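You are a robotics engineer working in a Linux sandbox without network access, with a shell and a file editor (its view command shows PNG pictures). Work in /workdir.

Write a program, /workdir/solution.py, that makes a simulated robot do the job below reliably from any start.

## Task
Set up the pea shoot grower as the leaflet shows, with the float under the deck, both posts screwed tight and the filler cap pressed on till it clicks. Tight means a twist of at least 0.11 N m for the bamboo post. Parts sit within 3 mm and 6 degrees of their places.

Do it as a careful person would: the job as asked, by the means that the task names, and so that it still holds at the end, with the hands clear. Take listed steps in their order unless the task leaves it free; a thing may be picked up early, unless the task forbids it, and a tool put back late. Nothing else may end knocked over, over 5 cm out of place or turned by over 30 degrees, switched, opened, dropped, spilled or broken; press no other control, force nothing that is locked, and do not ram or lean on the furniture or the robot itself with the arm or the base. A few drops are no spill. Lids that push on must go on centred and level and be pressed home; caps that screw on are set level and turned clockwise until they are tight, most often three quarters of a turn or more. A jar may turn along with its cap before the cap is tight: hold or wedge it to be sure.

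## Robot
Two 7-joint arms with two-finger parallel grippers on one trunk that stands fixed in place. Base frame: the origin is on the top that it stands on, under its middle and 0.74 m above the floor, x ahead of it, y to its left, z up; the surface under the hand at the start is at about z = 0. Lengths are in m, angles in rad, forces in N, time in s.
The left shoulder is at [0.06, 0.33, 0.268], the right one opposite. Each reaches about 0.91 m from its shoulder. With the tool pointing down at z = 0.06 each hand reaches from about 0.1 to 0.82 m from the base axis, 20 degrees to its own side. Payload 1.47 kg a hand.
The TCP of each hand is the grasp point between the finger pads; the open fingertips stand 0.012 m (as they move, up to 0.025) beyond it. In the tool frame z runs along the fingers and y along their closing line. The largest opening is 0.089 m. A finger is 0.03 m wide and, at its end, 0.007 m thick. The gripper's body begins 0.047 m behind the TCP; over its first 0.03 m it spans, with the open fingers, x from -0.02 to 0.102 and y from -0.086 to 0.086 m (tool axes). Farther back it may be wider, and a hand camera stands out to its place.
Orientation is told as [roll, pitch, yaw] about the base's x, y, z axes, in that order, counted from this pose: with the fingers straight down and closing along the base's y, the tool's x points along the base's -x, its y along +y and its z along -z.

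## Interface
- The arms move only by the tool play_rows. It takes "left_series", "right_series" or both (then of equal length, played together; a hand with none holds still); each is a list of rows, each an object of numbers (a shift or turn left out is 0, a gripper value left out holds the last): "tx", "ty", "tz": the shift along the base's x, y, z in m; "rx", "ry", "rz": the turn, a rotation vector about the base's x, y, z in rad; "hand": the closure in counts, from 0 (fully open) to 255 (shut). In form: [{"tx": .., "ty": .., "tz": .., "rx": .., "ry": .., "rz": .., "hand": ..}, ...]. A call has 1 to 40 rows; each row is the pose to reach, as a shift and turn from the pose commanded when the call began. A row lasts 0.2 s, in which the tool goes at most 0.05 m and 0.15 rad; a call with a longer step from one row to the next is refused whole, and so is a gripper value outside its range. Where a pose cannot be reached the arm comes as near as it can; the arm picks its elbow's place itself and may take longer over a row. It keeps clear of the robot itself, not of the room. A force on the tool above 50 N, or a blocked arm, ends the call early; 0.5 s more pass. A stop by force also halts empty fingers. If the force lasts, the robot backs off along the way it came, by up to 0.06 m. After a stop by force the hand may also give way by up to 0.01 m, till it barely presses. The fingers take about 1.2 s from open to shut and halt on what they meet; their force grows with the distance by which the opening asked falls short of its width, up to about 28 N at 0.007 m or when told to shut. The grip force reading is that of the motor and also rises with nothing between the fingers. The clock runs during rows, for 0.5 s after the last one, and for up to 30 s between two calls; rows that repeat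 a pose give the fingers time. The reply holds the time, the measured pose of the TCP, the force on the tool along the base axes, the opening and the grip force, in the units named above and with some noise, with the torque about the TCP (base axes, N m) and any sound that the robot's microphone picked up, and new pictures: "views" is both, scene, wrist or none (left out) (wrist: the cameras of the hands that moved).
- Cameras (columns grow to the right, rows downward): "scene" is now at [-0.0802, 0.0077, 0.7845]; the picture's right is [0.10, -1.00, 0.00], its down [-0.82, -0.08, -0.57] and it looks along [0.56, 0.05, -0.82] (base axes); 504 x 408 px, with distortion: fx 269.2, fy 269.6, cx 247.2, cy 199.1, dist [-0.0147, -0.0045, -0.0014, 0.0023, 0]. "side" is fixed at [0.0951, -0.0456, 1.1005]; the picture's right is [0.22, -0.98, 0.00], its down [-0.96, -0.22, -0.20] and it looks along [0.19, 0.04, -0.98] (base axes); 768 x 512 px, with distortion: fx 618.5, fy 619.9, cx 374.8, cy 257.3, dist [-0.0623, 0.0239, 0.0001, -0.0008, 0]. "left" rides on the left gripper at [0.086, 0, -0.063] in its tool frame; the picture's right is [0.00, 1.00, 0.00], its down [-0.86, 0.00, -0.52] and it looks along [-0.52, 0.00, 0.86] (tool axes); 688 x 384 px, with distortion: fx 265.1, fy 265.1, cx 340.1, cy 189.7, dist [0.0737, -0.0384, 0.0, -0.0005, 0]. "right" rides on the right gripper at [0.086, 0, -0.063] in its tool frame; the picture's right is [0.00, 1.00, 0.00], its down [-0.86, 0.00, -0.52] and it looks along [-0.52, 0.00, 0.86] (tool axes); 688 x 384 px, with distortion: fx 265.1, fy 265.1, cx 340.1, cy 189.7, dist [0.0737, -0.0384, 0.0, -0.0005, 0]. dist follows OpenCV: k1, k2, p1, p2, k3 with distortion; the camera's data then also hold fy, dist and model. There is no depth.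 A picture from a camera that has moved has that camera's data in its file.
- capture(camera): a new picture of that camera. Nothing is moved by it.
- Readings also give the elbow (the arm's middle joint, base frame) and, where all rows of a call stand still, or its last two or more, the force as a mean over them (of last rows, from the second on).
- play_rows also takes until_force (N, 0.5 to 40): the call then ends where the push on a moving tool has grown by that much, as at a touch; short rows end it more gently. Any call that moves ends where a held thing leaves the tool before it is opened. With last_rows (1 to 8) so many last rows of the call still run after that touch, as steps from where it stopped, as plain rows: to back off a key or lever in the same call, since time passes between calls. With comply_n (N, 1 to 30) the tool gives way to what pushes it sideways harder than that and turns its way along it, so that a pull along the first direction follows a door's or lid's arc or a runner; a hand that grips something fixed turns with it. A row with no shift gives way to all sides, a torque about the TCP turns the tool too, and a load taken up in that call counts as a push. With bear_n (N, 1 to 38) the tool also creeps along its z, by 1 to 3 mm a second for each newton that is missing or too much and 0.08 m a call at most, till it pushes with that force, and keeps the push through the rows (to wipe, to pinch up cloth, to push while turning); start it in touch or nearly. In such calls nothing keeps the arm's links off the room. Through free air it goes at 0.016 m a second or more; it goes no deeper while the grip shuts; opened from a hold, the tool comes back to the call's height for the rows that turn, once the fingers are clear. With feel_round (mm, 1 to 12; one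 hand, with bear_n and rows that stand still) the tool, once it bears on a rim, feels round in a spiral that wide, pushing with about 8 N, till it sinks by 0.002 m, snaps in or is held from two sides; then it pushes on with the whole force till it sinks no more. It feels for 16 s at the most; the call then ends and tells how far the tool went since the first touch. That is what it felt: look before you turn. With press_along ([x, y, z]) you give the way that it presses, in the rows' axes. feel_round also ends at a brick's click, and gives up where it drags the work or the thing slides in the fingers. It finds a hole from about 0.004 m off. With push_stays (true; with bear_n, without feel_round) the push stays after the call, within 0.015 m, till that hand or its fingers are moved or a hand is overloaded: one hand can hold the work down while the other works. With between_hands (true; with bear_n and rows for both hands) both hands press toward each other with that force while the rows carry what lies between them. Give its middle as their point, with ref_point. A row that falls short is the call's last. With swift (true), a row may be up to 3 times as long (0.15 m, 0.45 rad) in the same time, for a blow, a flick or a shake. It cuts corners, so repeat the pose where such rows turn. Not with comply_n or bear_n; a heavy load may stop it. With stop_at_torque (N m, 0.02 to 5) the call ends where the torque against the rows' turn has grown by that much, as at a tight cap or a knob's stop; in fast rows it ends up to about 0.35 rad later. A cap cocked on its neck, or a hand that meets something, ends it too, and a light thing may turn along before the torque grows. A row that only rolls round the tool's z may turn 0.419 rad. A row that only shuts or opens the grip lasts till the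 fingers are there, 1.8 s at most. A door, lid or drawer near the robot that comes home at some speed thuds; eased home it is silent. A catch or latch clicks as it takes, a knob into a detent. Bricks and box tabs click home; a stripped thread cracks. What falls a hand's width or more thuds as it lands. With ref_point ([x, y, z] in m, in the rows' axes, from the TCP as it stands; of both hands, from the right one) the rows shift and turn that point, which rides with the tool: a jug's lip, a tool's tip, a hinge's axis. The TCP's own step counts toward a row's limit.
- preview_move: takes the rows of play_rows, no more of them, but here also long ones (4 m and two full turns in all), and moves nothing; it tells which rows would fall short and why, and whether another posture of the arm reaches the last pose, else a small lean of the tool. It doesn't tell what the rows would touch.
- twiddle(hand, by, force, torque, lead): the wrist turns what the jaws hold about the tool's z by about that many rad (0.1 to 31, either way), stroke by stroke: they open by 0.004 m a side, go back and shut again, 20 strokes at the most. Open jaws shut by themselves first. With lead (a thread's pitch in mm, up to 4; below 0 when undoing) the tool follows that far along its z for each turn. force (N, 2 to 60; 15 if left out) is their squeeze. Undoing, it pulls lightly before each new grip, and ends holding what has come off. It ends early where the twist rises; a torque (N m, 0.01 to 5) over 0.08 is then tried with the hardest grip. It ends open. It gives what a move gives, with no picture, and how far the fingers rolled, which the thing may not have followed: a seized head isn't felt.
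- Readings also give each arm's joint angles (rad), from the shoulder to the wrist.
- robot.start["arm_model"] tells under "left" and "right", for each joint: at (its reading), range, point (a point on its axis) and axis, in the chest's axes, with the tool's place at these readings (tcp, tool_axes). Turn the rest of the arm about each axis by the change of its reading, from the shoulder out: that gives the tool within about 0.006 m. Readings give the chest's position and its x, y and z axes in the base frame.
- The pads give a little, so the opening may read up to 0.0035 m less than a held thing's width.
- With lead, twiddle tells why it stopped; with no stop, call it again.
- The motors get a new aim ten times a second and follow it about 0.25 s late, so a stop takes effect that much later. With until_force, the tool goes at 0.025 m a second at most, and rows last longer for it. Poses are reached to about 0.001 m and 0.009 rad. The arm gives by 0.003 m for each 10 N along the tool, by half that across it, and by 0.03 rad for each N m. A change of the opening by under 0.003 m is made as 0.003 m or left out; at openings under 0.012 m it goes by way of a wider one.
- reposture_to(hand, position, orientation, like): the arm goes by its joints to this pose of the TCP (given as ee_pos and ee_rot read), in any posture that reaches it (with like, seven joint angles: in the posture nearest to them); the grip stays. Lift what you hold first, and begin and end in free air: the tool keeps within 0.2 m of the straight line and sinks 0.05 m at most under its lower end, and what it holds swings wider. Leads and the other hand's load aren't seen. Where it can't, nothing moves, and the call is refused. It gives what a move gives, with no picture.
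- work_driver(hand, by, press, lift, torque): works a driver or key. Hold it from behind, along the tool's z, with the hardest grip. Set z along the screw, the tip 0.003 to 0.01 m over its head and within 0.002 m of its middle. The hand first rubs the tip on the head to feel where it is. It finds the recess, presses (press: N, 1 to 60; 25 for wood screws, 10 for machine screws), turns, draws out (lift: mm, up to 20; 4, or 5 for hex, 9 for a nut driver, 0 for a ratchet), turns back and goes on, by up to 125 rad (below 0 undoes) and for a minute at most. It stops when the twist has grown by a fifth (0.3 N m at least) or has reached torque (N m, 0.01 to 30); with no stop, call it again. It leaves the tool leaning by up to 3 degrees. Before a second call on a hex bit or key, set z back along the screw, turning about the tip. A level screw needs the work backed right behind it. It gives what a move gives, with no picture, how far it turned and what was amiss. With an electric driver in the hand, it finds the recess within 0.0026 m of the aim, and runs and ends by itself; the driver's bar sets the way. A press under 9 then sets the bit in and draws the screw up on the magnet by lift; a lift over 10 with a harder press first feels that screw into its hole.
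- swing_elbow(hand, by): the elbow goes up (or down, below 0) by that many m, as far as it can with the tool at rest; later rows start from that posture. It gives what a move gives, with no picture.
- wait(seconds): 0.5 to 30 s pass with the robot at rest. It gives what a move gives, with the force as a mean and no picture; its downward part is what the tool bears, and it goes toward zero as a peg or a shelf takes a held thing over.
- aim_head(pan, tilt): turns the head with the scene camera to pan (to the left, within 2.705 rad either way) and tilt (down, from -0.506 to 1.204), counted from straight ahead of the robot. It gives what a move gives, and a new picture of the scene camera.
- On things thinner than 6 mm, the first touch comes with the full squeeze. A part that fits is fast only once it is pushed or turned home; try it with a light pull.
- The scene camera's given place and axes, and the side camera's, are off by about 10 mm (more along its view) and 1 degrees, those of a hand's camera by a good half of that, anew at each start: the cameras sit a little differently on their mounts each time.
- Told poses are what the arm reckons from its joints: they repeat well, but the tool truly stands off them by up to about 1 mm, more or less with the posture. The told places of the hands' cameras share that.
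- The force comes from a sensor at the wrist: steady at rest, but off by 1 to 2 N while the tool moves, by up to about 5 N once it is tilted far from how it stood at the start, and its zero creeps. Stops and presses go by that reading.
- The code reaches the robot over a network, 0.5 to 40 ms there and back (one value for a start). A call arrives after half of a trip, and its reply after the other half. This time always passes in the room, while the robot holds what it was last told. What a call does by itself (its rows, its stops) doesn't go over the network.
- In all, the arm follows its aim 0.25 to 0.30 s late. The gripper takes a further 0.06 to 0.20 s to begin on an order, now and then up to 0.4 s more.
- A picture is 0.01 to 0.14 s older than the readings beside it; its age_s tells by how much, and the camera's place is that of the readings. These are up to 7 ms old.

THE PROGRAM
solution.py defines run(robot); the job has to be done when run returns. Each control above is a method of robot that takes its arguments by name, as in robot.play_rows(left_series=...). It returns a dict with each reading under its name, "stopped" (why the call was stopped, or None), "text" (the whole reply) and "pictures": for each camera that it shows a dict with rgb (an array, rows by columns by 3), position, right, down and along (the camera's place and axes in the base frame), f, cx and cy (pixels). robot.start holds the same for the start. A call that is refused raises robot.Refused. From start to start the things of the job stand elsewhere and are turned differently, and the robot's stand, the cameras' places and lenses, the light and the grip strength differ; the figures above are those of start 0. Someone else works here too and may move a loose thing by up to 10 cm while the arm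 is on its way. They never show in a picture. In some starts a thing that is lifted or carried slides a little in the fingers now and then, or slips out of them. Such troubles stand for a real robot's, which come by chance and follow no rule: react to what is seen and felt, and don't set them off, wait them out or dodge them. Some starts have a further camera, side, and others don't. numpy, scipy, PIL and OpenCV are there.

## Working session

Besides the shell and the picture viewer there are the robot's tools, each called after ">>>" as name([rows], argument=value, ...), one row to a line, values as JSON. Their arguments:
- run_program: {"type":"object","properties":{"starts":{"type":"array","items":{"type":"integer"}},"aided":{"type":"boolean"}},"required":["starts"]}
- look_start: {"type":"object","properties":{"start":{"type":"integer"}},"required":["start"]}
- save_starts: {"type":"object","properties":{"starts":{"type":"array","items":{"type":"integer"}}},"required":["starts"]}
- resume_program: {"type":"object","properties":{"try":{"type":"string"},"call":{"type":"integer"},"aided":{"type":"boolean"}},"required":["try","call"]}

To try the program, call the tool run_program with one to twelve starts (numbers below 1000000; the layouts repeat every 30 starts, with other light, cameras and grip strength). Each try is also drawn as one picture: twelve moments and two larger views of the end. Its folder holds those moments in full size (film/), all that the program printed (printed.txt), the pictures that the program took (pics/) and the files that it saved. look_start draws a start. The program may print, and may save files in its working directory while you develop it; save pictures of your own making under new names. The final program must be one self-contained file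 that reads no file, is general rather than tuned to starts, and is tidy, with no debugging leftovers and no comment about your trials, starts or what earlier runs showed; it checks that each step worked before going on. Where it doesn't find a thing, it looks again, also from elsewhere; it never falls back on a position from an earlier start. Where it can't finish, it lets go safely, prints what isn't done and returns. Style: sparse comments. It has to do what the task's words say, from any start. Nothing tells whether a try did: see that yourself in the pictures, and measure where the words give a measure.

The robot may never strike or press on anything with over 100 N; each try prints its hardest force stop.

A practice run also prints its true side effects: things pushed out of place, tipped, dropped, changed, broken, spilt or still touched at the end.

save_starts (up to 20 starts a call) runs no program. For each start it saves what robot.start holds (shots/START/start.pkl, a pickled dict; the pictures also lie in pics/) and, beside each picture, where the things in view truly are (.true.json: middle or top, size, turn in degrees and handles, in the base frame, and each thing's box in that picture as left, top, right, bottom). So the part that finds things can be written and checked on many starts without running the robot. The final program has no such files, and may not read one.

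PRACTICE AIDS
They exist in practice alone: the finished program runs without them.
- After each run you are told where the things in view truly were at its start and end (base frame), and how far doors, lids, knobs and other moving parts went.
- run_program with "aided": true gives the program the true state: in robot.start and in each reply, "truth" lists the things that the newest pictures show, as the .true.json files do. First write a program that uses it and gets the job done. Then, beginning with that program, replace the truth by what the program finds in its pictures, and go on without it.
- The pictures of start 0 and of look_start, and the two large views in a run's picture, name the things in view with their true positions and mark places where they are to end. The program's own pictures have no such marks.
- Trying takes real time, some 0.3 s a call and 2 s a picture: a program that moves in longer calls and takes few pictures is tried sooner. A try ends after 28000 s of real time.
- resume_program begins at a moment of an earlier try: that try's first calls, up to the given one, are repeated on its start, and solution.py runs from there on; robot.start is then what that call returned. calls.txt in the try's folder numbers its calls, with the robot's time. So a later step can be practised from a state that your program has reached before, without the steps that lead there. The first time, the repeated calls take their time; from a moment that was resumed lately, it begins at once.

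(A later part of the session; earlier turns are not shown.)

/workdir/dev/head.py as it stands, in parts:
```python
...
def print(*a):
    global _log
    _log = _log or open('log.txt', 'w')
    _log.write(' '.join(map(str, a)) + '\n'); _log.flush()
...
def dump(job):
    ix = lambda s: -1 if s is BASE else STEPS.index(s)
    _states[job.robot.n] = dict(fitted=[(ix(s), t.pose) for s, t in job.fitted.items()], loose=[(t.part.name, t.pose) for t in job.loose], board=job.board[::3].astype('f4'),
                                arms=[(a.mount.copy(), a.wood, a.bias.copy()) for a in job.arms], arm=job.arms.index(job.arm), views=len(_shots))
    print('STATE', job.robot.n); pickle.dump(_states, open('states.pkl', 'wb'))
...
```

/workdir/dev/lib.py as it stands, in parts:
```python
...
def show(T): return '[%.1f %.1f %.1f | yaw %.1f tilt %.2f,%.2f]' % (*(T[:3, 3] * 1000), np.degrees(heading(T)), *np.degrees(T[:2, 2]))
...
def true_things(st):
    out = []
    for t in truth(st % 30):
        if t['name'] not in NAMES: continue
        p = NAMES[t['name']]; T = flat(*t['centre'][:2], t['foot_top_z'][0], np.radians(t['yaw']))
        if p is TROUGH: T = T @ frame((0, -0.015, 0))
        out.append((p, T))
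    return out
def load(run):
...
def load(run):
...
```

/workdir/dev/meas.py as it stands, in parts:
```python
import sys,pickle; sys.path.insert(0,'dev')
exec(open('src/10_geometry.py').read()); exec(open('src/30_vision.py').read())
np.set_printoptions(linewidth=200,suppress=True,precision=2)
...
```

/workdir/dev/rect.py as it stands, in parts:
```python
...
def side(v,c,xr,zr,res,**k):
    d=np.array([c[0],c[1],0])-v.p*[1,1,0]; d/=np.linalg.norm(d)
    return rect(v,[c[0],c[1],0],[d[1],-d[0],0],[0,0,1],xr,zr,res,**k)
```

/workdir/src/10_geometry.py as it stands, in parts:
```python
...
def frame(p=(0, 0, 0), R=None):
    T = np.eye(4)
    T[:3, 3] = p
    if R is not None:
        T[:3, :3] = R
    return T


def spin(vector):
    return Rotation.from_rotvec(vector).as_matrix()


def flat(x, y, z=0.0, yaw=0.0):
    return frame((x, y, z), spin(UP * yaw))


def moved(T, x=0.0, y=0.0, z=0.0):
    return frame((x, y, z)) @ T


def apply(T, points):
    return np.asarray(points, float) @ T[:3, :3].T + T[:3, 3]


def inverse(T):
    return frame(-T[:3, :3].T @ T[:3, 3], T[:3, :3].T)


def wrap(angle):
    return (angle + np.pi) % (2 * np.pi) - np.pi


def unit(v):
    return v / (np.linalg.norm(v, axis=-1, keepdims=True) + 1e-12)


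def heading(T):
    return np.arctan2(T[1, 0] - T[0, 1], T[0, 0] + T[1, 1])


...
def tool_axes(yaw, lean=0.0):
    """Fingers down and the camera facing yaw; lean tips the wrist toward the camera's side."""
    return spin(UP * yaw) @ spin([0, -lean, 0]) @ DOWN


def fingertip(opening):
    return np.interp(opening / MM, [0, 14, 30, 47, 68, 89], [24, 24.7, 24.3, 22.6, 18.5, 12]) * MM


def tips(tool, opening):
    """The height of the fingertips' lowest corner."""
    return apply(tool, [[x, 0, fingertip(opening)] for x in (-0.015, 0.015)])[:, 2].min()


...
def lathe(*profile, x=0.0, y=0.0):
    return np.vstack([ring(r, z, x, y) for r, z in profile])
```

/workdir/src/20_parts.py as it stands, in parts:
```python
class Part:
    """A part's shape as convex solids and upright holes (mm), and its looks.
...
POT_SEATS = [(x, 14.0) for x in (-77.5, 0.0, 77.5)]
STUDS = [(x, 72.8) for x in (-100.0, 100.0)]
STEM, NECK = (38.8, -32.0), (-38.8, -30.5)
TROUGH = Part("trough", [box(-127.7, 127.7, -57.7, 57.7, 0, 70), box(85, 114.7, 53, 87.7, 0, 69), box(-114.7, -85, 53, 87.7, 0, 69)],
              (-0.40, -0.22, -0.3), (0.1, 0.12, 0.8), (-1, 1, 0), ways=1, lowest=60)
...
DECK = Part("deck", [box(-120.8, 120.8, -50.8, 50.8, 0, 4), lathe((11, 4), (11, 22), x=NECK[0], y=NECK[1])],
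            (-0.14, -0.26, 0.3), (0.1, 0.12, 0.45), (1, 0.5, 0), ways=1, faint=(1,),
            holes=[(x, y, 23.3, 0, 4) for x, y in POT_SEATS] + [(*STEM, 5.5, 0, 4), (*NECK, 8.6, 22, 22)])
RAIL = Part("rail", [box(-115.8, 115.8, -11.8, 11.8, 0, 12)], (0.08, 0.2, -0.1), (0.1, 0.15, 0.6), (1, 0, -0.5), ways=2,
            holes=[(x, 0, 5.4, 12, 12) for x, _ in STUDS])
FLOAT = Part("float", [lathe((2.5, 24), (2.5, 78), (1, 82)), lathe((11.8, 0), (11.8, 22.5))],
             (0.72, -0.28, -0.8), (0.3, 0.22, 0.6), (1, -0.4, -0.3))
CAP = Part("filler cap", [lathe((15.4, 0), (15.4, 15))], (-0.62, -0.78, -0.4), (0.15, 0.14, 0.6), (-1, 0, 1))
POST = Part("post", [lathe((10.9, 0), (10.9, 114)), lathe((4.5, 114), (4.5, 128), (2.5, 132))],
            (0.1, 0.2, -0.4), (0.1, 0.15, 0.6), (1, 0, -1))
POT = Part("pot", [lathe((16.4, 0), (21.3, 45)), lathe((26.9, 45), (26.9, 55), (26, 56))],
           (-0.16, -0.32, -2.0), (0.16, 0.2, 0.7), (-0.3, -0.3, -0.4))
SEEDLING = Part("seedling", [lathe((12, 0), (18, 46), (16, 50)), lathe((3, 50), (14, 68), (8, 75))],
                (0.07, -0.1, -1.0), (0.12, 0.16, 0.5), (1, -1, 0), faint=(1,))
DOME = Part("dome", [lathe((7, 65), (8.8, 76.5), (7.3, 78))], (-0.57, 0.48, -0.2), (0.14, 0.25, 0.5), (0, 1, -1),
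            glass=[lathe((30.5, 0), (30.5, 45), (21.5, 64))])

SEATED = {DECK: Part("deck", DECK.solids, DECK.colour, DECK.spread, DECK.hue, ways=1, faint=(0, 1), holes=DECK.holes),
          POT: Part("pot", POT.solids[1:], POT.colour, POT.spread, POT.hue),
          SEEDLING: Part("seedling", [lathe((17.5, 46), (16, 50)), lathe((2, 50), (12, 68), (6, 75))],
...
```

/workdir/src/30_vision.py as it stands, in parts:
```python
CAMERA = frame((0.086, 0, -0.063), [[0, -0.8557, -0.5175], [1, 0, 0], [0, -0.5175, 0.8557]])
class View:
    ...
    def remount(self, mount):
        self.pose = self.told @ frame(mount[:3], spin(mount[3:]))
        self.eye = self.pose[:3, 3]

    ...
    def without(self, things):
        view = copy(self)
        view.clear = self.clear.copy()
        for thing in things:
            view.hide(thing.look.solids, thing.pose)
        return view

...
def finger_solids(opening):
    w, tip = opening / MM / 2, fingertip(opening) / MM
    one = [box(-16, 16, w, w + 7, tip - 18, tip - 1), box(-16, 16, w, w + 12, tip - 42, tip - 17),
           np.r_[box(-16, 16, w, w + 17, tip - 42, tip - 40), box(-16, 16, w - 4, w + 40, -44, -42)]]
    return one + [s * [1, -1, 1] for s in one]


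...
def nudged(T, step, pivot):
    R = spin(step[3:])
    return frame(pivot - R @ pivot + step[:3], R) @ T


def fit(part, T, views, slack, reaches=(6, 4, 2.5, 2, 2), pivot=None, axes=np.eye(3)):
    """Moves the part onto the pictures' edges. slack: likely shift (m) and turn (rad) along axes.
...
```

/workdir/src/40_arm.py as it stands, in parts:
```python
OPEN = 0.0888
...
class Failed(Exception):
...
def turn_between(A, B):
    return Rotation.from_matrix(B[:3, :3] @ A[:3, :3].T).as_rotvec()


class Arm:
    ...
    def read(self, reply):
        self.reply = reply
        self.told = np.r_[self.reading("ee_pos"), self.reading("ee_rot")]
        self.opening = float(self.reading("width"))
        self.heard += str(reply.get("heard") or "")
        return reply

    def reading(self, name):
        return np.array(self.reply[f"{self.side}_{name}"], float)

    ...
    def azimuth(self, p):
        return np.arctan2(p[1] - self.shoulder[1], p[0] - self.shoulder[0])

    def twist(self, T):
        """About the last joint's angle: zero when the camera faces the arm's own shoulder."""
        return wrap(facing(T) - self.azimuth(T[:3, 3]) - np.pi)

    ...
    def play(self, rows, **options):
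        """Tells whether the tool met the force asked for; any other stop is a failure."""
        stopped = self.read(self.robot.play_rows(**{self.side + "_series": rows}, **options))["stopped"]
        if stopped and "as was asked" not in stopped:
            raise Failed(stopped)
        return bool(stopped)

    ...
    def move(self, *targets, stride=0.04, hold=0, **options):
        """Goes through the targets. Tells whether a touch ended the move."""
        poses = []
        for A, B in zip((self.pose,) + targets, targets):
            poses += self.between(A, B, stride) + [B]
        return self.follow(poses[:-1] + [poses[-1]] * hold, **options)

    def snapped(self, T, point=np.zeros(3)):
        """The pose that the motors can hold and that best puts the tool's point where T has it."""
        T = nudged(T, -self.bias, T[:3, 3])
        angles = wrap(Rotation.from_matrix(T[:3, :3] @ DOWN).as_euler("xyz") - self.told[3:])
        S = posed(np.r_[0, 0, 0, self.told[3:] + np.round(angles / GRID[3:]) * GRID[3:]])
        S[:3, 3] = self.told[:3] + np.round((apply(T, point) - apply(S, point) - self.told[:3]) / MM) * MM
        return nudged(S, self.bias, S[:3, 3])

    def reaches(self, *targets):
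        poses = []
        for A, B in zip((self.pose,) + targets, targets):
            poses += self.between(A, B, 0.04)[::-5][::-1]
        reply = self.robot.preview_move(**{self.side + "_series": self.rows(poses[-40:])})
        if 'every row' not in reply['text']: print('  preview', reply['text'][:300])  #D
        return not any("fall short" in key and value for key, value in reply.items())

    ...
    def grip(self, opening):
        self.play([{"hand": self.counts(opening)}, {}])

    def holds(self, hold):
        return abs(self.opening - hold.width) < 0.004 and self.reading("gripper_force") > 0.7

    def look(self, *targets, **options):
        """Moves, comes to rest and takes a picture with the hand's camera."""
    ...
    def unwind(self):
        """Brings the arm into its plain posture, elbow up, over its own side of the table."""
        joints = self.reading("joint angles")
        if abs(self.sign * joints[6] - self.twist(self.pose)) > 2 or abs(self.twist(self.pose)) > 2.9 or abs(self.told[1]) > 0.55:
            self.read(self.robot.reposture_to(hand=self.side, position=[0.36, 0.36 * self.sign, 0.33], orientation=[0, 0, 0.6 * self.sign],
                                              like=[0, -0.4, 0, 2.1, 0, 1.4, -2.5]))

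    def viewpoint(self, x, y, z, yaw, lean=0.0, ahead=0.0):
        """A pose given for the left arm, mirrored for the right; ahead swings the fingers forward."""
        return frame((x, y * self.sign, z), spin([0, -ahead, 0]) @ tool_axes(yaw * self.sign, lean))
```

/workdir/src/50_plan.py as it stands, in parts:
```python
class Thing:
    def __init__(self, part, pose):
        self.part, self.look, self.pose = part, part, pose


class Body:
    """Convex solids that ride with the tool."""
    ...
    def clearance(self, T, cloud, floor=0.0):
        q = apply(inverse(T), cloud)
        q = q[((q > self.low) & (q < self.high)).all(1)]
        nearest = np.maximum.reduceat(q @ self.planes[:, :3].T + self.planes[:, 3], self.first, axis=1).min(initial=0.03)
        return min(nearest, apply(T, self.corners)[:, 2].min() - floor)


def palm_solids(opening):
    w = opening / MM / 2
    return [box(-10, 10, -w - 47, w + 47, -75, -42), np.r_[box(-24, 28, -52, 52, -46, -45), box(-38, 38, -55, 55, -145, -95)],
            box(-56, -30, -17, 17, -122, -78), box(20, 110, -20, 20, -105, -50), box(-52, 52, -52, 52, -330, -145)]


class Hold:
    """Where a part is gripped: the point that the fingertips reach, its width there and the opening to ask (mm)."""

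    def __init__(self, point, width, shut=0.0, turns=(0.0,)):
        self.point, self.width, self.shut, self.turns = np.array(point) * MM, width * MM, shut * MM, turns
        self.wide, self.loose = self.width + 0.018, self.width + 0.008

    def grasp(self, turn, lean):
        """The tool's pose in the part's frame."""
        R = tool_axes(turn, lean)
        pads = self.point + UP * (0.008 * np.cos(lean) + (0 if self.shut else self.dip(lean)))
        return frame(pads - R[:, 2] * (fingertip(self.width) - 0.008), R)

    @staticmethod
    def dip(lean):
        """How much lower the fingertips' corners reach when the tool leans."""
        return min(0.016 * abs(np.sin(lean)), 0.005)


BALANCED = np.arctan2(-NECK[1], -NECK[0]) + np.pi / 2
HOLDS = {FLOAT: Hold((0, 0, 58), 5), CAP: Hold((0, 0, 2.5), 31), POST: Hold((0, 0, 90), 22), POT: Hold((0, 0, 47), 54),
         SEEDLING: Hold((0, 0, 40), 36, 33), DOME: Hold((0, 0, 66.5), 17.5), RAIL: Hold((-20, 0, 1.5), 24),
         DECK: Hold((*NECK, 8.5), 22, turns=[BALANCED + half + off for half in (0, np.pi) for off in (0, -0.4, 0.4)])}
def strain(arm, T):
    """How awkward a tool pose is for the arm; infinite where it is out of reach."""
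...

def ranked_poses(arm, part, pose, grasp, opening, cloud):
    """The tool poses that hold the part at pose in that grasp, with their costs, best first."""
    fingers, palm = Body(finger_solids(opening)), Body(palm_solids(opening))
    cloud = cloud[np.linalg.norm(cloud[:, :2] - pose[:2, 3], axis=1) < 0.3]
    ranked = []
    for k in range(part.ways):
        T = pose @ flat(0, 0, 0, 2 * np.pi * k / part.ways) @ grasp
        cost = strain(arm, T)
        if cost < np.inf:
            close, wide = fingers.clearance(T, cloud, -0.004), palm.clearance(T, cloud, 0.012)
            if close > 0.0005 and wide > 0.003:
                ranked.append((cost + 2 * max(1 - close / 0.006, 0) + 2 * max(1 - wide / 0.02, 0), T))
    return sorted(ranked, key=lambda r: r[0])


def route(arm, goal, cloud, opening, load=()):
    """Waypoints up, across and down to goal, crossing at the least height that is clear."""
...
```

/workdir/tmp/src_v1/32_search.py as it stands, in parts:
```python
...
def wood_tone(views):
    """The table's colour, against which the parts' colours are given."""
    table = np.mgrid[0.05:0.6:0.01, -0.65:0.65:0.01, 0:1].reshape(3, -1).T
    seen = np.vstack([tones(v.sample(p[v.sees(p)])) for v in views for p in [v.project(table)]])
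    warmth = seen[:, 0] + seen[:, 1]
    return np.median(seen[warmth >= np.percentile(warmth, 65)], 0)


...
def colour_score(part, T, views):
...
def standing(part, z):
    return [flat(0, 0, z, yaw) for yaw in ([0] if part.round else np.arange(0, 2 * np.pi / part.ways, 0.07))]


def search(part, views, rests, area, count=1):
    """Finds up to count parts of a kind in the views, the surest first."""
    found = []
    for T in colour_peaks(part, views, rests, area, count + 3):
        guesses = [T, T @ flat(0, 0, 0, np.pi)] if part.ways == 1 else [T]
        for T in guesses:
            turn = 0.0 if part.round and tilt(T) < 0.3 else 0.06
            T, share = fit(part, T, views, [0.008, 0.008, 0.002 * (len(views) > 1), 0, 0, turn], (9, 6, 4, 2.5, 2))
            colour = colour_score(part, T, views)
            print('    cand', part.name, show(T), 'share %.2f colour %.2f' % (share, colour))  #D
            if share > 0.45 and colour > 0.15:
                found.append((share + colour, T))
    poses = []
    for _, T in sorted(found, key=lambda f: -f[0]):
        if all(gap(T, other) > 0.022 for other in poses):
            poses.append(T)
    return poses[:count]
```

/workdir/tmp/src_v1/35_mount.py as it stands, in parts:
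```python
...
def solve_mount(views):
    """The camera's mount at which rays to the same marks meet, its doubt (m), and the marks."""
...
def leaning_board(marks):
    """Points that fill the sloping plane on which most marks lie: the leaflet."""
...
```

```bash
cd /workdir; rm -rf tmp/src_v2; cp -r src tmp/src_v2; python3 - <<'E'
import re
def sub(f, a, b):
    s=open(f).read(); assert s.count(a)==1,(f,a,s.count(a)); open(f,'w').write(s.replace(a,b))
sub('src/20_parts.py','''
SEATED = {''','''GLASS = Part("dome", [lathe((30.3, 1.3), (30.5, 45))], DOME.colour, DOME.spread, (-1, 0, 2.5))

SEATED = {''')
s=open('src/30_vision.py').read()
s+='''

def best_fit(part, starts, views, slack, *options):
    """The best of the fits from several starts; a later one has to be clearly better."""
    pose, best = starts[0], 0.0
    for T in starts:
        guess, share = fit(part, T, views, slack, *options)
        if share > best + 0.05:
            pose, best = guess, share
        if best > 0.88:
            break
    return pose, best


def around(T, step):
    along, across = spin(UP * heading(T)).T[:2] * step
    return [T] + [moved(T, *shift) for shift in (along, -along, across, -across)]
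'''
open('src/30_vision.py','w').write(s)
sub('src/32_search.py','''T, share = fit(part, T, views, [0.008, 0.008, 0.002 * (len(views) > 1), 0, 0, turn], (9, 6, 4, 2.5, 2))''',
'''T, share = best_fit(part, around(T, 0.008), views, [0.008, 0.008, 0.002 * (len(views) > 1), 0, 0, turn], (8, 5, 3, 2, 2))''')
sub('src/40_arm.py','''        return abs(self.opening - hold.width) < 0.004 and self.reading("gripper_force") > 0.7
''','''        return abs(self.opening - hold.width) < 0.004 and self.reading("gripper_force") > 0.5

    def clasp(self, hold):
        """Shuts the fingers on a part; on a soft one only as far as it takes to feel it."""
        if not hold.soft:
            return self.grip(0)
        for opening in hold.width - np.array([1.4, 2.1, 2.8, 3.5]) * MM:
            self.grip(opening + 0.004)
            self.grip(opening)
            if self.reading("gripper_force") > 1.3:
                return
''')
sub('src/50_plan.py','''    """Where a part is gripped: the point that the fingertips reach, its width there and the opening to ask (mm)."""

    def __init__(self, point, width, shut=0.0, turns=(0.0,)):
        self.point, self.width, self.shut, self.turns = np.array(point) * MM, width * MM, shut * MM, turns
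        self.wide, self.loose = self.width + 0.018, self.width + 0.008
''','''    """Where a part is gripped: the point that the fingertips reach and its width there (mm)."""

    def __init__(self, point, width, soft=False, turns=(0.0,)):
        self.point, self.width, self.soft, self.turns = np.array(point) * MM, width * MM, soft, turns
        self.wide, self.loose = self.width + 0.014, self.width + 0.008
''')
sub('src/50_plan.py','(0 if self.shut else','(0 if self.soft else')
sub('src/50_plan.py','Hold((0, 0, 2.5), 31)','Hold((0, 0, 6), 31)')
sub('src/50_plan.py','Hold((0, 0, 40), 36, 33)','Hold((0, 0, 40), 36, soft=True)')
sub('src/50_plan.py','Hold((0, 0, 66.5), 17.5)','Hold((0, 0, 68), 17.5)')
E
cat > src/60_job.py <<'E'


class Step:
    """A part and its seat on the part of an earlier step.

    Heights above the seat (mm): hover, at which it is carried there; touch, at which it first bears;
    rim, which the fingertips cannot pass."""

    def __init__(self, part, on, seat, hover, touch=0.0, rim=-np.inf):
        self.part, self.on, self.seat = part, on, frame(np.array(seat) * MM)
        self.hover, self.touch, self.rim = hover * MM, touch * MM, rim * MM
        self.home = on.home @ self.seat if on else self.seat

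    def fall(self, grasp):
        """How far above the seat the part has to be let go."""
        return max(self.rim - tips(grasp, HOLDS[self.part].width), 0.0)


BASE = Step(TROUGH, None, (0, 0, 0), 0)
LID = Step(DECK, BASE, (0, 0, 65), 35)
POTS = [Step(POT, LID, (*xy, -40.3), 53) for xy in POT_SEATS]
STEPS = ([Step(FLOAT, BASE, (*STEM, 8), 31), LID, Step(CAP, LID, (*NECK, 11.3), 22, touch=1.5)]
         + [Step(POST, BASE, (*xy, 72), 26, touch=4.2) for xy in STUDS] + POTS
         + [Step(SEEDLING, pot, (0, 0, 3.8), 62, rim=54) for pot in POTS]
         + [Step(DOME, pot, (0, 0, 44.3), 42) for pot in POTS] + [Step(RAIL, BASE, (0, STUDS[0][1], 188), 26)])

PARK = (0.36, 0.40, 0.33, 0.6)
OVER_MIDDLE = [(0.34, 0.02, 0.28, 0.0, -0.4), (0.38, 0.0, 0.30, 2.6, -0.3)]
OVER_TRAY = [(0.40, 0.33, 0.28, 2.9), (0.33, 0.33, 0.28, 1.57, -0.4)]
BESIDE_TRAY = [(0.36, 0.44, 0.30, 0.6, -0.3), (0.34, 0.20, 0.30, 1.2, -0.4)]
AT_LEAFLET = [(0.44, 0.12, 0.28, 0.1, 0, 0.2), (0.44, -0.06, 0.21, -0.2), (0.44, -0.03, 0.21, 0.4, 0, 0.45), (0.46, -0.04, 0.26, 0.9, 0, 0.1),
              (0.47, 0.0, 0.22, 1.57, 0, 0.5), (0.46, 0.1, 0.28, 2.2, 0, 0.6), (0.46, 0.03, 0.22, 2.7, 0, 0.8)]
KIT = {"left": (DECK, RAIL, FLOAT, CAP, POST), "right": (POT, SEEDLING, DOME)}
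HEIGHTS = {DECK: (0.020, 0.003), RAIL: (0.012, 0.003)}
SEATED_GAP = 0.0028


class Job:
    def __init__(self, robot):
        self.robot = robot
        self.arms = [Arm(robot, "left"), Arm(robot, "right")]
        self.arm, self.load, self.inspector = self.arms[1], None, None
        self.loose, self.fitted, self.tried, self.board = [], {}, [], np.zeros((0, 3))

    def things(self, without=None):
        return [t for t in list(self.fitted.values()) + self.loose if t is not without]

    def cloud(self, without=None):
        return np.vstack([self.board] + [apply(t.pose, t.part.cloud) for t in self.things(without)])

    def seat(self, step):
        return self.fitted[step.on].pose @ step.seat

    def target(self, step):
        """The seat, drawn a little toward its place on the trough so that the parts' play does not add up."""
        seat = self.seat(step)
        off = (self.fitted[BASE].pose @ step.home - seat)[:2, 3]
        return moved(seat, *unit(off) * min(np.linalg.norm(off) / 2, 0.0007) * (step.part is not CAP))

    def way(self, goal, opening=0.0):
        solids = [apply(self.load.held, s) for s in self.load.part.bulk] if self.load else []
        return route(self.arm, goal, self.cloud(self.load), max(self.arm.opening, opening), solids)

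    def visit(self, goal, opening=OPEN):
        return self.arm.look(*self.way(goal, opening), opening=opening)

    def overview(self, viewpoints):
        return [self.visit(self.arm.viewpoint(*p)) for p in viewpoints]

    def park(self):
        self.arm.move(*self.way(self.arm.viewpoint(*PARK)))

    def use(self, arm):
        if arm is not self.arm:
            self.park()
            self.arm = arm

    def prepare(self):
        """Calibrates each hand's camera and finds the leaflet, the trough and the parts."""
        for arm in self.arms:
            arm.unwind()
        self.arms[0].move(self.arms[0].viewpoint(*PARK))
        for arm in self.arms[::-1]:
            self.use(arm)
            views = [arm.look(arm.viewpoint(*p)) for p in OVER_MIDDLE[:1] + AT_LEAFLET + OVER_TRAY]
            arm.mount, doubt, marks = solve_mount(views)
            print('MOUNT', arm.side, arm.mount * 1000, doubt * 1000, len(marks))  #D
            if doubt > 0.002:
                raise Failed("the hand's camera could not be calibrated")
            self.board = max(self.board, leaning_board(marks), key=len)
            arm.wood = wood_tone(views[:1] + views[-2:])
            for view in views:
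                view.wood = arm.wood
            self.level(self.find_trough(views[:1]))
            for view in views:
                view.remount(arm.mount)
            self.survey(views[-2:], KIT[arm.side])

    def find_trough(self, views):
        """Searches for the trough, also from other places. Returns the views that show it."""
        for viewpoints in ((), OVER_MIDDLE, BESIDE_TRAY):
            views = self.overview(viewpoints) or views
            for T in search(TROUGH, views, standing(TROUGH, 0), (0.12, 0.55, -0.3, 0.35)):
                self.fitted.setdefault(BASE, Thing(TROUGH, T))
                self.shift(BASE, moved(T, z=-T[2, 3]))
                return views
        raise Failed("the trough was not found")

    def level(self, views):
        """Corrects the camera's place along the fingers so that the trough stands on the table."""
        T, share = best_fit(TROUGH, around(self.fitted[BASE].pose, 0.005), views, [0.003, 0.003, 0.002, 0, 0, 0.02])
        print('  level', show(T), 'share %.2f' % share)  #D
        if share > 0.8:
            self.arm.mount[:3] += CAMERA[2, :3] * np.clip(T[2, 3], -0.003, 0.003) / -views[0].tool[2, 2]

    def survey(self, views, kit):
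        """Finds the loose parts of these kinds on the present arm's side."""
        area = (0.1, 0.6, *sorted((-0.05 * self.arm.sign, 0.68 * self.arm.sign)))
        for part in kit:
            count = sum(step.part is part and step not in self.fitted for step in STEPS)
            known, self.loose = [t for t in self.loose if t.part is part], [t for t in self.loose if t.part is not part]
            if count:
                rests = [T for z in HEIGHTS.get(part, (0.004,)) for T in standing(part, z)]
                clear = [view.without(t for t in self.things() if not t.part.round or t not in self.loose) for view in views]
                found = [Thing(part, T) for T in search(part, clear, rests, area, count)]
                self.loose += (found + [t for t in known if all(gap(t.pose, f.pose) > 0.02 for f in found)])[:count]
        print('  loose', *['\n    %s %s' % (t.part.name, show(t.pose)) for t in self.loose if t.part in kit])  #D

    def shift(self, step, pose):
        """Moves a fitted part, and all that rests on it, to where it was seen."""
        change = pose @ inverse(self.fitted[step].pose)
        self.fitted[step].pose = pose
        for other, thing in self.fitted.items():
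            if other.on is step:
                self.shift(other, change @ thing.pose)

    def uncovered(self, view, step):
        """The view without the fitted parts that may cover this one."""
        return view.without(t for s, t in self.fitted.items() if s not in (step, step.on) and t.part not in (TROUGH, DECK, FLOAT))

    def track(self, step, view, slack):
        """Updates the places of a fitted part and of those under it. Tells how well the best of them was seen."""
        seen = self.track(step.on, view, slack) if step.on else 0.0
        thing = self.fitted[step]
        start = thing.pose if step.on else moved(thing.pose, z=-thing.pose[2, 3])
        starts = around(start, 0.005) if slack > 0.003 and not step.on else [start]
        T, share = best_fit(thing.look, starts, [self.uncovered(view, step)],
                            [slack, slack, 0 if step.on else MM / 2, 0, 0, 0 if thing.part.round else 6 * slack], (4 + 1000 * slack, 3, 2, 2))
        print('  track', thing.part.name, show(inverse(self.seat(step)) @ T if step.on else T), 'share %.2f' % share, 'moved %.1f' % (gap(T, thing.pose) * 1000))  #D
        if share > 0.5 and gap(T, thing.pose) < max(3 * slack, 0.003):
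            self.shift(step, T)
        return max(share, seen)

    def inspect(self):
        """Looks straight down on the trough and updates its place."""
        for _ in range(3):
            trough = self.fitted[BASE].pose
            body, cloud, poses = Body(finger_solids(OPEN) + palm_solids(OPEN)), self.cloud(), []
            for k, height in product((1, 3), (0.27, 0.3, 0.33, 0.36)):
                R = tool_axes(heading(trough) + k * np.pi / 2, -0.5)
                T = frame(trough[:3, 3] + UP * height - R @ CAMERA[:3, 3], R)
                poses.append((strain(self.arm, T) + 10 * height + 9 * (body.clearance(T, cloud) < 0.016), T))
            poses = [T for _, T in sorted(poses, key=lambda p: p[0])]
            view = self.visit(next((T for T in poses if self.arm.reaches(T)), poses[0]))
            if self.track(LID if LID in self.fitted else BASE, view, 0.004) > 0.65:
                self.inspector = self.arm
                return view
            self.find_trough([view])
        raise Failed("the trough was not found")

    def plan(self, step, thing):
        """Picks the arm, and the tool's poses for taking the thing and for letting it go."""
        hold = HOLDS[thing.part]
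        for arm in sorted(self.arms, key=lambda a: np.linalg.norm(thing.pose[:2, 3] - a.shoulder)):
            self.use(arm)
            if self.inspector is not arm:
                self.inspect()
            plans, cloud = [], self.cloud(thing)
            for turn, lean in product(hold.turns, (0, 0.15, -0.15, 0.3, -0.3, 0.45)):
                grasp = hold.grasp(turn, lean)
                seat = moved(self.seat(step), z=step.fall(grasp))
                picks = ranked_poses(arm, thing.part, thing.pose, grasp, hold.wide, cloud, self.tried)
                places = ranked_poses(arm, thing.part, seat, grasp, hold.loose, cloud) if picks else []
                odd = 2 * abs(lean) + 3 * abs(np.sin(turn - hold.turns[0]))
                plans += [(a + b + odd + 0.04 * abs(arm.twist(A) - arm.twist(B)), A, B) for (a, A), (b, B) in product(picks[:6], places[:6])]
            plans.sort(key=lambda p: p[0])
            for cost, A, B in plans[::1 + len(plans) // 15]:
                print('  plan %.2f' % cost, arm.side, show(A @ frame(R=DOWN)), show(B @ frame(R=DOWN)))  #D
                if arm.reaches(moved(A, z=0.06), A, moved(B, z=step.hover), B):
                    self.tried.append(A)
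                    return A, B
        raise Failed("no way to take it")

    def over(self, thing, tool):
        """The tool raised until its fingertips are clear of the thing."""
        top = apply(thing.pose, thing.part.corners)[:, 2].max()
        return moved(tool, z=np.round(top + 0.022 - tips(tool, HOLDS[thing.part].width), 3))

    def reach_down(self, tool):
        """Brings the open fingers straight down to the pose, feeling for what is in the way."""
        arm, above = self.arm, self.arm.snapped(tool)
        arm.move(moved(above, z=arm.pose[2, 3] - above[2, 3] - 0.012))
        arm.move(arm.snapped(tool), stride=0.004, until_force=4)
        if np.linalg.norm(arm.pose[:3, 3] - tool[:3, 3]) > 0.003:
            raise Failed("the fingers did not get there")

    def take(self, thing, tool):
        arm, part, hold = self.arm, thing.part, HOLDS[thing.part]
        grasp = inverse(thing.pose) @ tool
        view = self.visit(self.over(thing, tool), hold.wide)
        turn = 0 if part.round else 0.02
        T, share = fit(part, thing.pose, [view], [0.003, 0.003, 0.001, turn, turn, turn], (8, 5, 3, 2, 2))
        print('  close look', show(T), 'share %.2f colour %.2f moved %.1f' % (share, colour_score(part, T, [view]), gap(T, thing.pose) * 1000))  #D
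        if share < 0.5 or gap(T, thing.pose) > 0.008:
            self.loose.remove(thing)
            raise Failed("it is no longer where it was seen")
        thing.pose = thing.home = T
        self.reach_down(T @ grasp)
        arm.clasp(hold)
        if not arm.holds(hold):
            raise Failed("the fingers did not close on it")
        thing.held = inverse(arm.pose) @ T
        thing.held[1, 3] -= apply(thing.held, hold.point)[1]
        self.load, arm.heard = thing, ""

    def see_load(self, view):
        """Finds the held part in the picture: it may have slid or swung between the pads."""
        thing, part, axes = self.load, self.load.part, view.tool[:3, :3]
        T = view.tool @ thing.held
        pivot = apply(T, HOLDS[part].point + UP * 0.008)
        starts = [nudged(T, np.r_[axes[:, 2] * slide, axes[:, 1] * pitch], pivot)
                  for slide, pitch in product((0, 0.005), (0,) if part.round else (0, -0.08, 0.08))]
        pose, share = best_fit(part, starts, [view], [MM, MM / 2, MM, 0.01, 0.03, 0.01 * (not part.round)], (8, 5, 3, 2, 2), pivot, axes)
        if part is DOME:
            starts = [nudged(pose, np.r_[0, 0, 0, axes[:, 0] * roll], pivot) for roll in (0, -0.04, 0.04, -0.08, 0.08)]
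            pose = best_fit(GLASS, starts, [view], [0, 0, 0, 0.02, 0.02, 0], (4, 3, 2, 2), pivot, axes)[0]
        held = inverse(view.tool) @ pose
        print('  in hand', ((held @ inverse(thing.held)) @ np.r_[apply(inverse(view.tool), pivot), 1] - np.r_[apply(inverse(view.tool), pivot), 1])[:3].round(4) * 1000, np.degrees(turn_between(thing.held, held)).round(1), 'share %.2f' % share)  #D
        if share < 0.33:
            raise Failed("it is not in the fingers as it should be")
        thing.pose, thing.held = pose, held

    def aim(self, seat):
        """The tool pose that has the held part at the seat."""
        part, held = self.load.part, self.load.held
        off, period = wrap(heading(self.arm.pose @ held) - heading(seat)), 2 * np.pi / part.ways
        tool = seat @ flat(0, 0, 0, off if part.round else np.round(off / period) * period) @ inverse(held)
        return self.arm.snapped(tool, held[:3, 3])

    def lower(self, seat, past):
        """Lowers the held part until it bears, giving way to where an edge pushes it. Tells its height over the seat."""
        arm, free = self.arm, self.arm.reading("contact_force")
        for _ in range(4):
            tool = self.aim(seat)
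            arm.move(moved(tool, z=np.round(arm.pose[2, 3] - tool[2, 3], 3) + MM))
            arm.move(moved(self.aim(seat), z=-past), stride=0.0015, until_force=3.5)
            print('  lowered to', show(inverse(seat) @ arm.pose @ self.load.held))  #D
            height, push = (arm.pose @ self.load.held)[2, 3] - seat[2, 3], (arm.reading("contact_force") - free)[:2]
            if height < SEATED_GAP or np.linalg.norm(push) < 0.6:
                break
            seat = moved(seat, *unit(push) * 0.0012)
        return height

    def lies_flat(self, seat):
        """Whether both ends of a long part have come down: it can pivot in the fingers when one end catches."""
        self.see_load(self.arm.look())
        slab = self.load.part.solids[0]
        highest = apply(self.load.pose, slab[slab[:, 2] == 0])[:, 2].max() - seat[2, 3]
        print('  highest %.1f' % (highest * 1000))  #D
        return highest < 0.0045

    def hover(self, step, view):
        """Lines the held part up over its seat, by the hand's camera."""
        arm, long = self.arm, not step.part.round
        for _ in range(4):
            self.see_load(view)
            if self.track(step.on, view.without([self.load]), MM / 3 if long else MM) < 0.3 and not long:
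                raise Failed("its seat is not to be seen")
            tool = self.aim(moved(self.target(step), z=step.hover))
            if np.linalg.norm((tool - arm.pose)[:3, 3]) < 0.005 and np.linalg.norm(turn_between(tool, arm.pose)) < 0.04:
                return
            view = arm.look(tool)
        raise Failed("it cannot be lined up")

    def bring(self, step, tool):
        arm = self.arm
        view = arm.look(*self.way(moved(tool, z=step.hover - step.fall(inverse(self.load.held)))), stride=0.03)
        for offset in around(frame(), 0.0016):
            self.hover(step, view)
            fall, above = step.fall(inverse(self.load.held)), arm.pose
            seat = moved(self.target(step) @ offset, z=fall + step.touch)
            height = self.lower(seat, 0 if fall else 0.005)
            if -0.004 < height < SEATED_GAP and (step.part.round or self.lies_flat(seat)):
                return
            view = arm.look(moved(arm.pose, z=above[2, 3] - arm.pose[2, 3]), stride=0.01)
        raise Failed("it does not go onto its seat")

    def back_off(self, thing):
        return self.arm.look(moved(self.over(thing, self.arm.pose), z=0.015), stride=0.015)

    def release(self):
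        """Opens the fingers and looks from above the part."""
        thing, self.load = self.load, None
        thing.pose = self.arm.pose @ thing.held
        self.arm.grip(HOLDS[thing.part].loose)
        return self.back_off(thing)

    def stand_over(self, step, grasp, opening):
        """Brings the handier arm upright over a fitted part. Returns the tool pose of that grasp on it."""
        def tool(arm):
            p = self.seat(step)[:3, 3] + UP * step.touch
            return flat(*p, arm.azimuth(p) + np.pi + 1.3) @ grasp

        self.use(min(self.arms, key=lambda a: strain(a, tool(a)) + (a is not self.arm)))
        self.track(step.on, self.visit(self.over(self.fitted[step], tool(self.arm)), opening), 0.002)
        return tool(self.arm)

    def press(self, step):
        """Presses the cap with the shut fingertips until it clicks."""
        if "snap" not in self.arm.heard:
            tool = self.stand_over(step, frame(UP * (CAP.height + fingertip(0) + 0.002), DOWN), HOLDS[CAP].loose)
            self.arm.grip(0)
            self.reach_down(tool)
        arm = self.arm
        for force in (16, 27, 38, 38):
            if "snap" not in arm.heard:
                arm.play([{}] * 10, bear_n=force, press_along=[0, 0, -1])
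        view = arm.look(moved(arm.pose, z=0.035), stride=0.01, opening=HOLDS[CAP].wide)
        if "snap" not in arm.heard:
            raise Failed("it did not click")
        return view

    def screw(self, step):
        """Turns the post until the twist rises; one that binds early is taken off its thread again."""
        hold = HOLDS[POST]
        self.reach_down(self.stand_over(step, hold.grasp(0, 0), hold.wide))
        arm, post = self.arm, self.fitted[step]
        reply = arm.read(self.robot.twiddle(hand=arm.side, by=28.8, force=30, torque=0.17, lead=1.25))
        post.turned += reply["fingers rolled"]
        tight = "torque" in (reply["stopped"] or "")
        if tight and post.turned < 10:
            arm.read(self.robot.twiddle(hand=arm.side, by=-post.turned - 2, force=30, lead=-1.25))
            arm.grip(hold.loose)
            post.turned, tight = 0.0, False
        view = self.back_off(post)
        if not tight:
            raise Failed("it did not tighten")
        return view

    def sits(self, step, view, lift):
        """Whether the picture shows the part on its seat."""
        thing = self.fitted[step]
        self.track(step.on, view, 0.002)
        seat = moved(self.seat(step), z=lift)
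        seat = seat @ flat(0, 0, 0, np.pi * (thing.part.ways == 2 and seat[:3, 0] @ thing.pose[:3, 0] < 0))
        T, share = fit(thing.look, seat, [self.uncovered(view, step)], [0.002, 0.002, 0, 0, 0, 0.01 * (not thing.part.round)])
        print('  CHECK flat', show(inverse(seat) @ T), 'share %.2f colour %.2f' % (share, colour_score(thing.look, T, [self.uncovered(view, step)])))  #D
        thing.pose = T if share > 0.5 and gap(T, seat) < 0.003 else seat
        return share > 0.35 and gap(T, seat) < 0.004

    def confirm(self, step, view, lift=0.0):
        if not self.sits(step, view or self.inspect(), lift) and not self.sits(step, self.inspect(), lift):
            del self.fitted[step]
            raise Failed("it is not seen on its seat")

    def install(self, step):
        if step not in self.fitted:
            thing = min((t for t in self.loose if t.part is step.part), key=lambda t: abs(t.pose[1, 3]), default=None)
            if thing is None:
                raise Failed("it is not among the parts seen")
            pick, place = self.plan(step, thing)
            self.take(thing, pick)
            self.bring(step, place)
            view = self.release()
            self.loose.remove(thing)
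            self.fitted[step], thing.look = thing, SEATED.get(step.part, step.part)
            self.confirm(step, None if step.part in (FLOAT, DECK) else view, step.touch)
        if step.part is CAP:
            self.confirm(step, self.press(step))
        if step.part is POST:
            self.confirm(step, self.screw(step))
        if step.part is POST or step is STEPS[-2]:
            self.inspector = None

    def let_go(self):
        """Takes a part that is still held back to where it stood, and lifts the hand clear."""
        arm, thing = self.arm, self.load
        if thing and arm.holds(HOLDS[thing.part]):
            arm.move(*self.way(moved(thing.home @ inverse(thing.held), z=0.025)), stride=0.03)
            self.lower(thing.home, 0.002 if HOLDS[thing.part].soft else 0.008)
            self.release()
            thing.pose = thing.home
            return
        if thing:
            self.loose.remove(thing)
        self.load = None
        if arm.reading("gripper_force") > 0.5 and arm.opening > 0.003:
            arm.grip(arm.opening + 0.008)
        if arm.pose[2, 3] < 0.25:
            arm.move(moved(arm.pose, z=0.05), stride=0.015)

    def look_again(self, step):
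        """Looks for the loose parts anew: over the part's own tray, and from elsewhere if it is not there."""
        kit = next(kit for kit in KIT.values() if step.part in kit)
        for arm, viewpoints in product(sorted(self.arms, key=lambda a: KIT[a.side] != kit), (OVER_TRAY, BESIDE_TRAY)):
            self.use(arm)
            self.survey(self.overview(viewpoints), kit)
            if any(t.part is step.part for t in self.loose):
                return
        raise Failed("it was not found")

    def work(self, step):
        self.tried = []
        for attempt in range(6):
            try:
                if attempt:
                    self.let_go()
                    self.inspector = None
                    if step not in self.fitted:
                        self.look_again(step)
                return self.install(step)
            except (Failed, self.robot.Refused) as trouble:
                print(f"{step.part.name}: {trouble}")
                builtins.print(f"t{self.arm.reply['t']:.0f} {step.part.name}: {trouble}"[:70])  #D
        raise Failed(f"gave up on the {step.part.name}")


def run(robot):
    job, todo = Job(robot), list(STEPS)
    try:
        job.prepare()
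        while todo:
            print('==', todo[0].part.name)  #D
            dump(job)  #D
            job.work(todo[0])
            todo.pop(0)
        job.inspect()  #D
    except (Failed, robot.Refused) as trouble:
        print(f"Stopped: {trouble}. Not done: {', '.join(step.part.name for step in todo)}.")
        say(f"Stopped: {trouble}. Not done: {len(todo)}")  #D
    for clear in (job.let_go, job.park):
        try:
            clear()
        except (Failed, robot.Refused) as trouble:
            print(f"The hand is not clear: {trouble}")
E
python3 - <<'E'
def sub(f, a, b):
    s=open(f).read(); assert s.count(a)==1,(f,a,s.count(a)); open(f,'w').write(s.replace(a,b))
sub('/workdir/src/50_plan.py','self.part, self.look, self.pose = part, part, pose','self.part, self.look, self.pose, self.turned = part, part, pose, 0.0')
sub('/workdir/src/50_plan.py','def ranked_poses(arm, part, pose, grasp, opening, cloud):','def ranked_poses(arm, part, pose, grasp, opening, cloud, tried=()):')
sub('/workdir/src/50_plan.py','''        cost = strain(arm, T)
''','''        cost = strain(arm, T) + sum(gap(T, other) < 0.02 and np.linalg.norm(turn_between(T, other)) < 0.6 for other in tried)
''')
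E
cat > tmp/sv2.py <<'E'
exec(open('/workdir/dev/lib.py').read())
import os
from multiprocessing import Pool
RUNS=[r for r in sorted(os.listdir('/workdir/runs')) if r[:3] in sys.argv[1:]]
class R:
    start={f'{s}_{k}':v for s in('left','right') for k,v in dict(ee_pos=[0,0,0],ee_rot=[0,0,0],width=.08).items()}
def one(run):
    t0=time.process_time()
    V=load(run); st=int(run.split('start')[1]); job=Job(R()); tt=true_things(st); out=run
    for arm in job.arms[::-1]:
        job.arm=arm
        vs=[v for v in V[:22] if v.side==arm.side]
        job.find_trough(vs[:1]); T=[T for p,T in tt if p is TROUGH][0]
        out+=' tr %.1f'%(gap(T,job.fitted[BASE].pose)*1000)
        job.survey([v for v in vs if abs(v.tool[1,3])>0.3][:2],KIT[arm.side])
    out+=' | '+' '.join('%s %.0f'%(p.name[:2],min([gap(T,t.pose)*1000 for t in job.loose if t.part is p],default=999)) for p,T in tt if p is not TROUGH)
    return out+' cpu %.0f'%(time.process_time()-t0)
if __name__=='__main__':
  with Pool(2) as P: print('\n'.join(P.map(one,RUNS)))
E
OMP_NUM_THREADS=1 python3 tmp/sv2.py 015 016
```

```text
015_start0 tr 0.8 tr 0.8 | fl 1 de 0 po 85 se 2 do 1 po 1 se 1 do 1 po 1 se 1 do 1 ra 1 fi 0 po 0 po 1 cpu 9
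015_start31 tr 0.2 tr 1.2 | fl 1 de 1 po 1 se 1 do 1 po 1 se 0 do 1 po 1 se 1 do 1 ra 1 fi 1 po 1 po 1 cpu 8
015_start32 tr 1.0 tr 0.8 | fl 1 de 1 po 1 se 2 do 2 po 1 se 2 do 1 po 2 se 2 do 2 ra 0 fi 1 po 2 po 2 cpu 8
016_start33 tr 1.5 tr 1.4 | fl 2 de 2 po 1 se 1 do 0 po 1 se 1 do 1 po 0 se 1 do 1 ra 2 fi 1 po 2 po 3 cpu 8
016_start34 tr 0.4 tr 1.1 | fl 1 de 1 po 1 se 1 do 1 po 1 se 1 do 1 po 1 se 1 do 1 ra 1 fi 2 po 1 po 1 cpu 8
016_start35 tr 0.7 tr 1.2 | fl 2 de 1 po 1 se 2 do 1 po 2 se 1 do 1 po 2 se 2 do 1 ra 2 fi 2 po 1 po 1 cpu 8
016_start36 tr 5.2 tr 2.2 | fl 0 de 1 po 1 se 1 do 2 po 2 se 2 do 1 po 1 se 1 do 2 ra 0 fi 1 po 1 po 1 cpu 8
016_start37 tr 1.2 tr 0.7 | fl 1 de 1 po 1 se 1 do 2 po 1 se 2 do 2 po 1 se 1 do 2 ra 1 fi 1 po 1 po 1 cpu 8
016_start38 tr 1.1 tr 1.5 | fl 1 de 2 po 1 se 1 do 2 po 0 se 1 do 0 po 1 se 1 do 1 ra 1 fi 2 po 1 po 1 cpu 8
016_start49 tr 0.8 tr 1.9 | fl 0 de 2 po 1 se 1 do 2 po 1 se 1 do 1 po 1 se 2 do 1 ra 1 fi 2 po 2 po 1 cpu 8
016_start57 tr 0.7 tr 1.4 | fl 0 de 1 po 1 se 1 do 1 po 1 se 1 do 1 po 1 se 1 do 0 ra 1 fi 1 po 0 po 0 cpu 8
```

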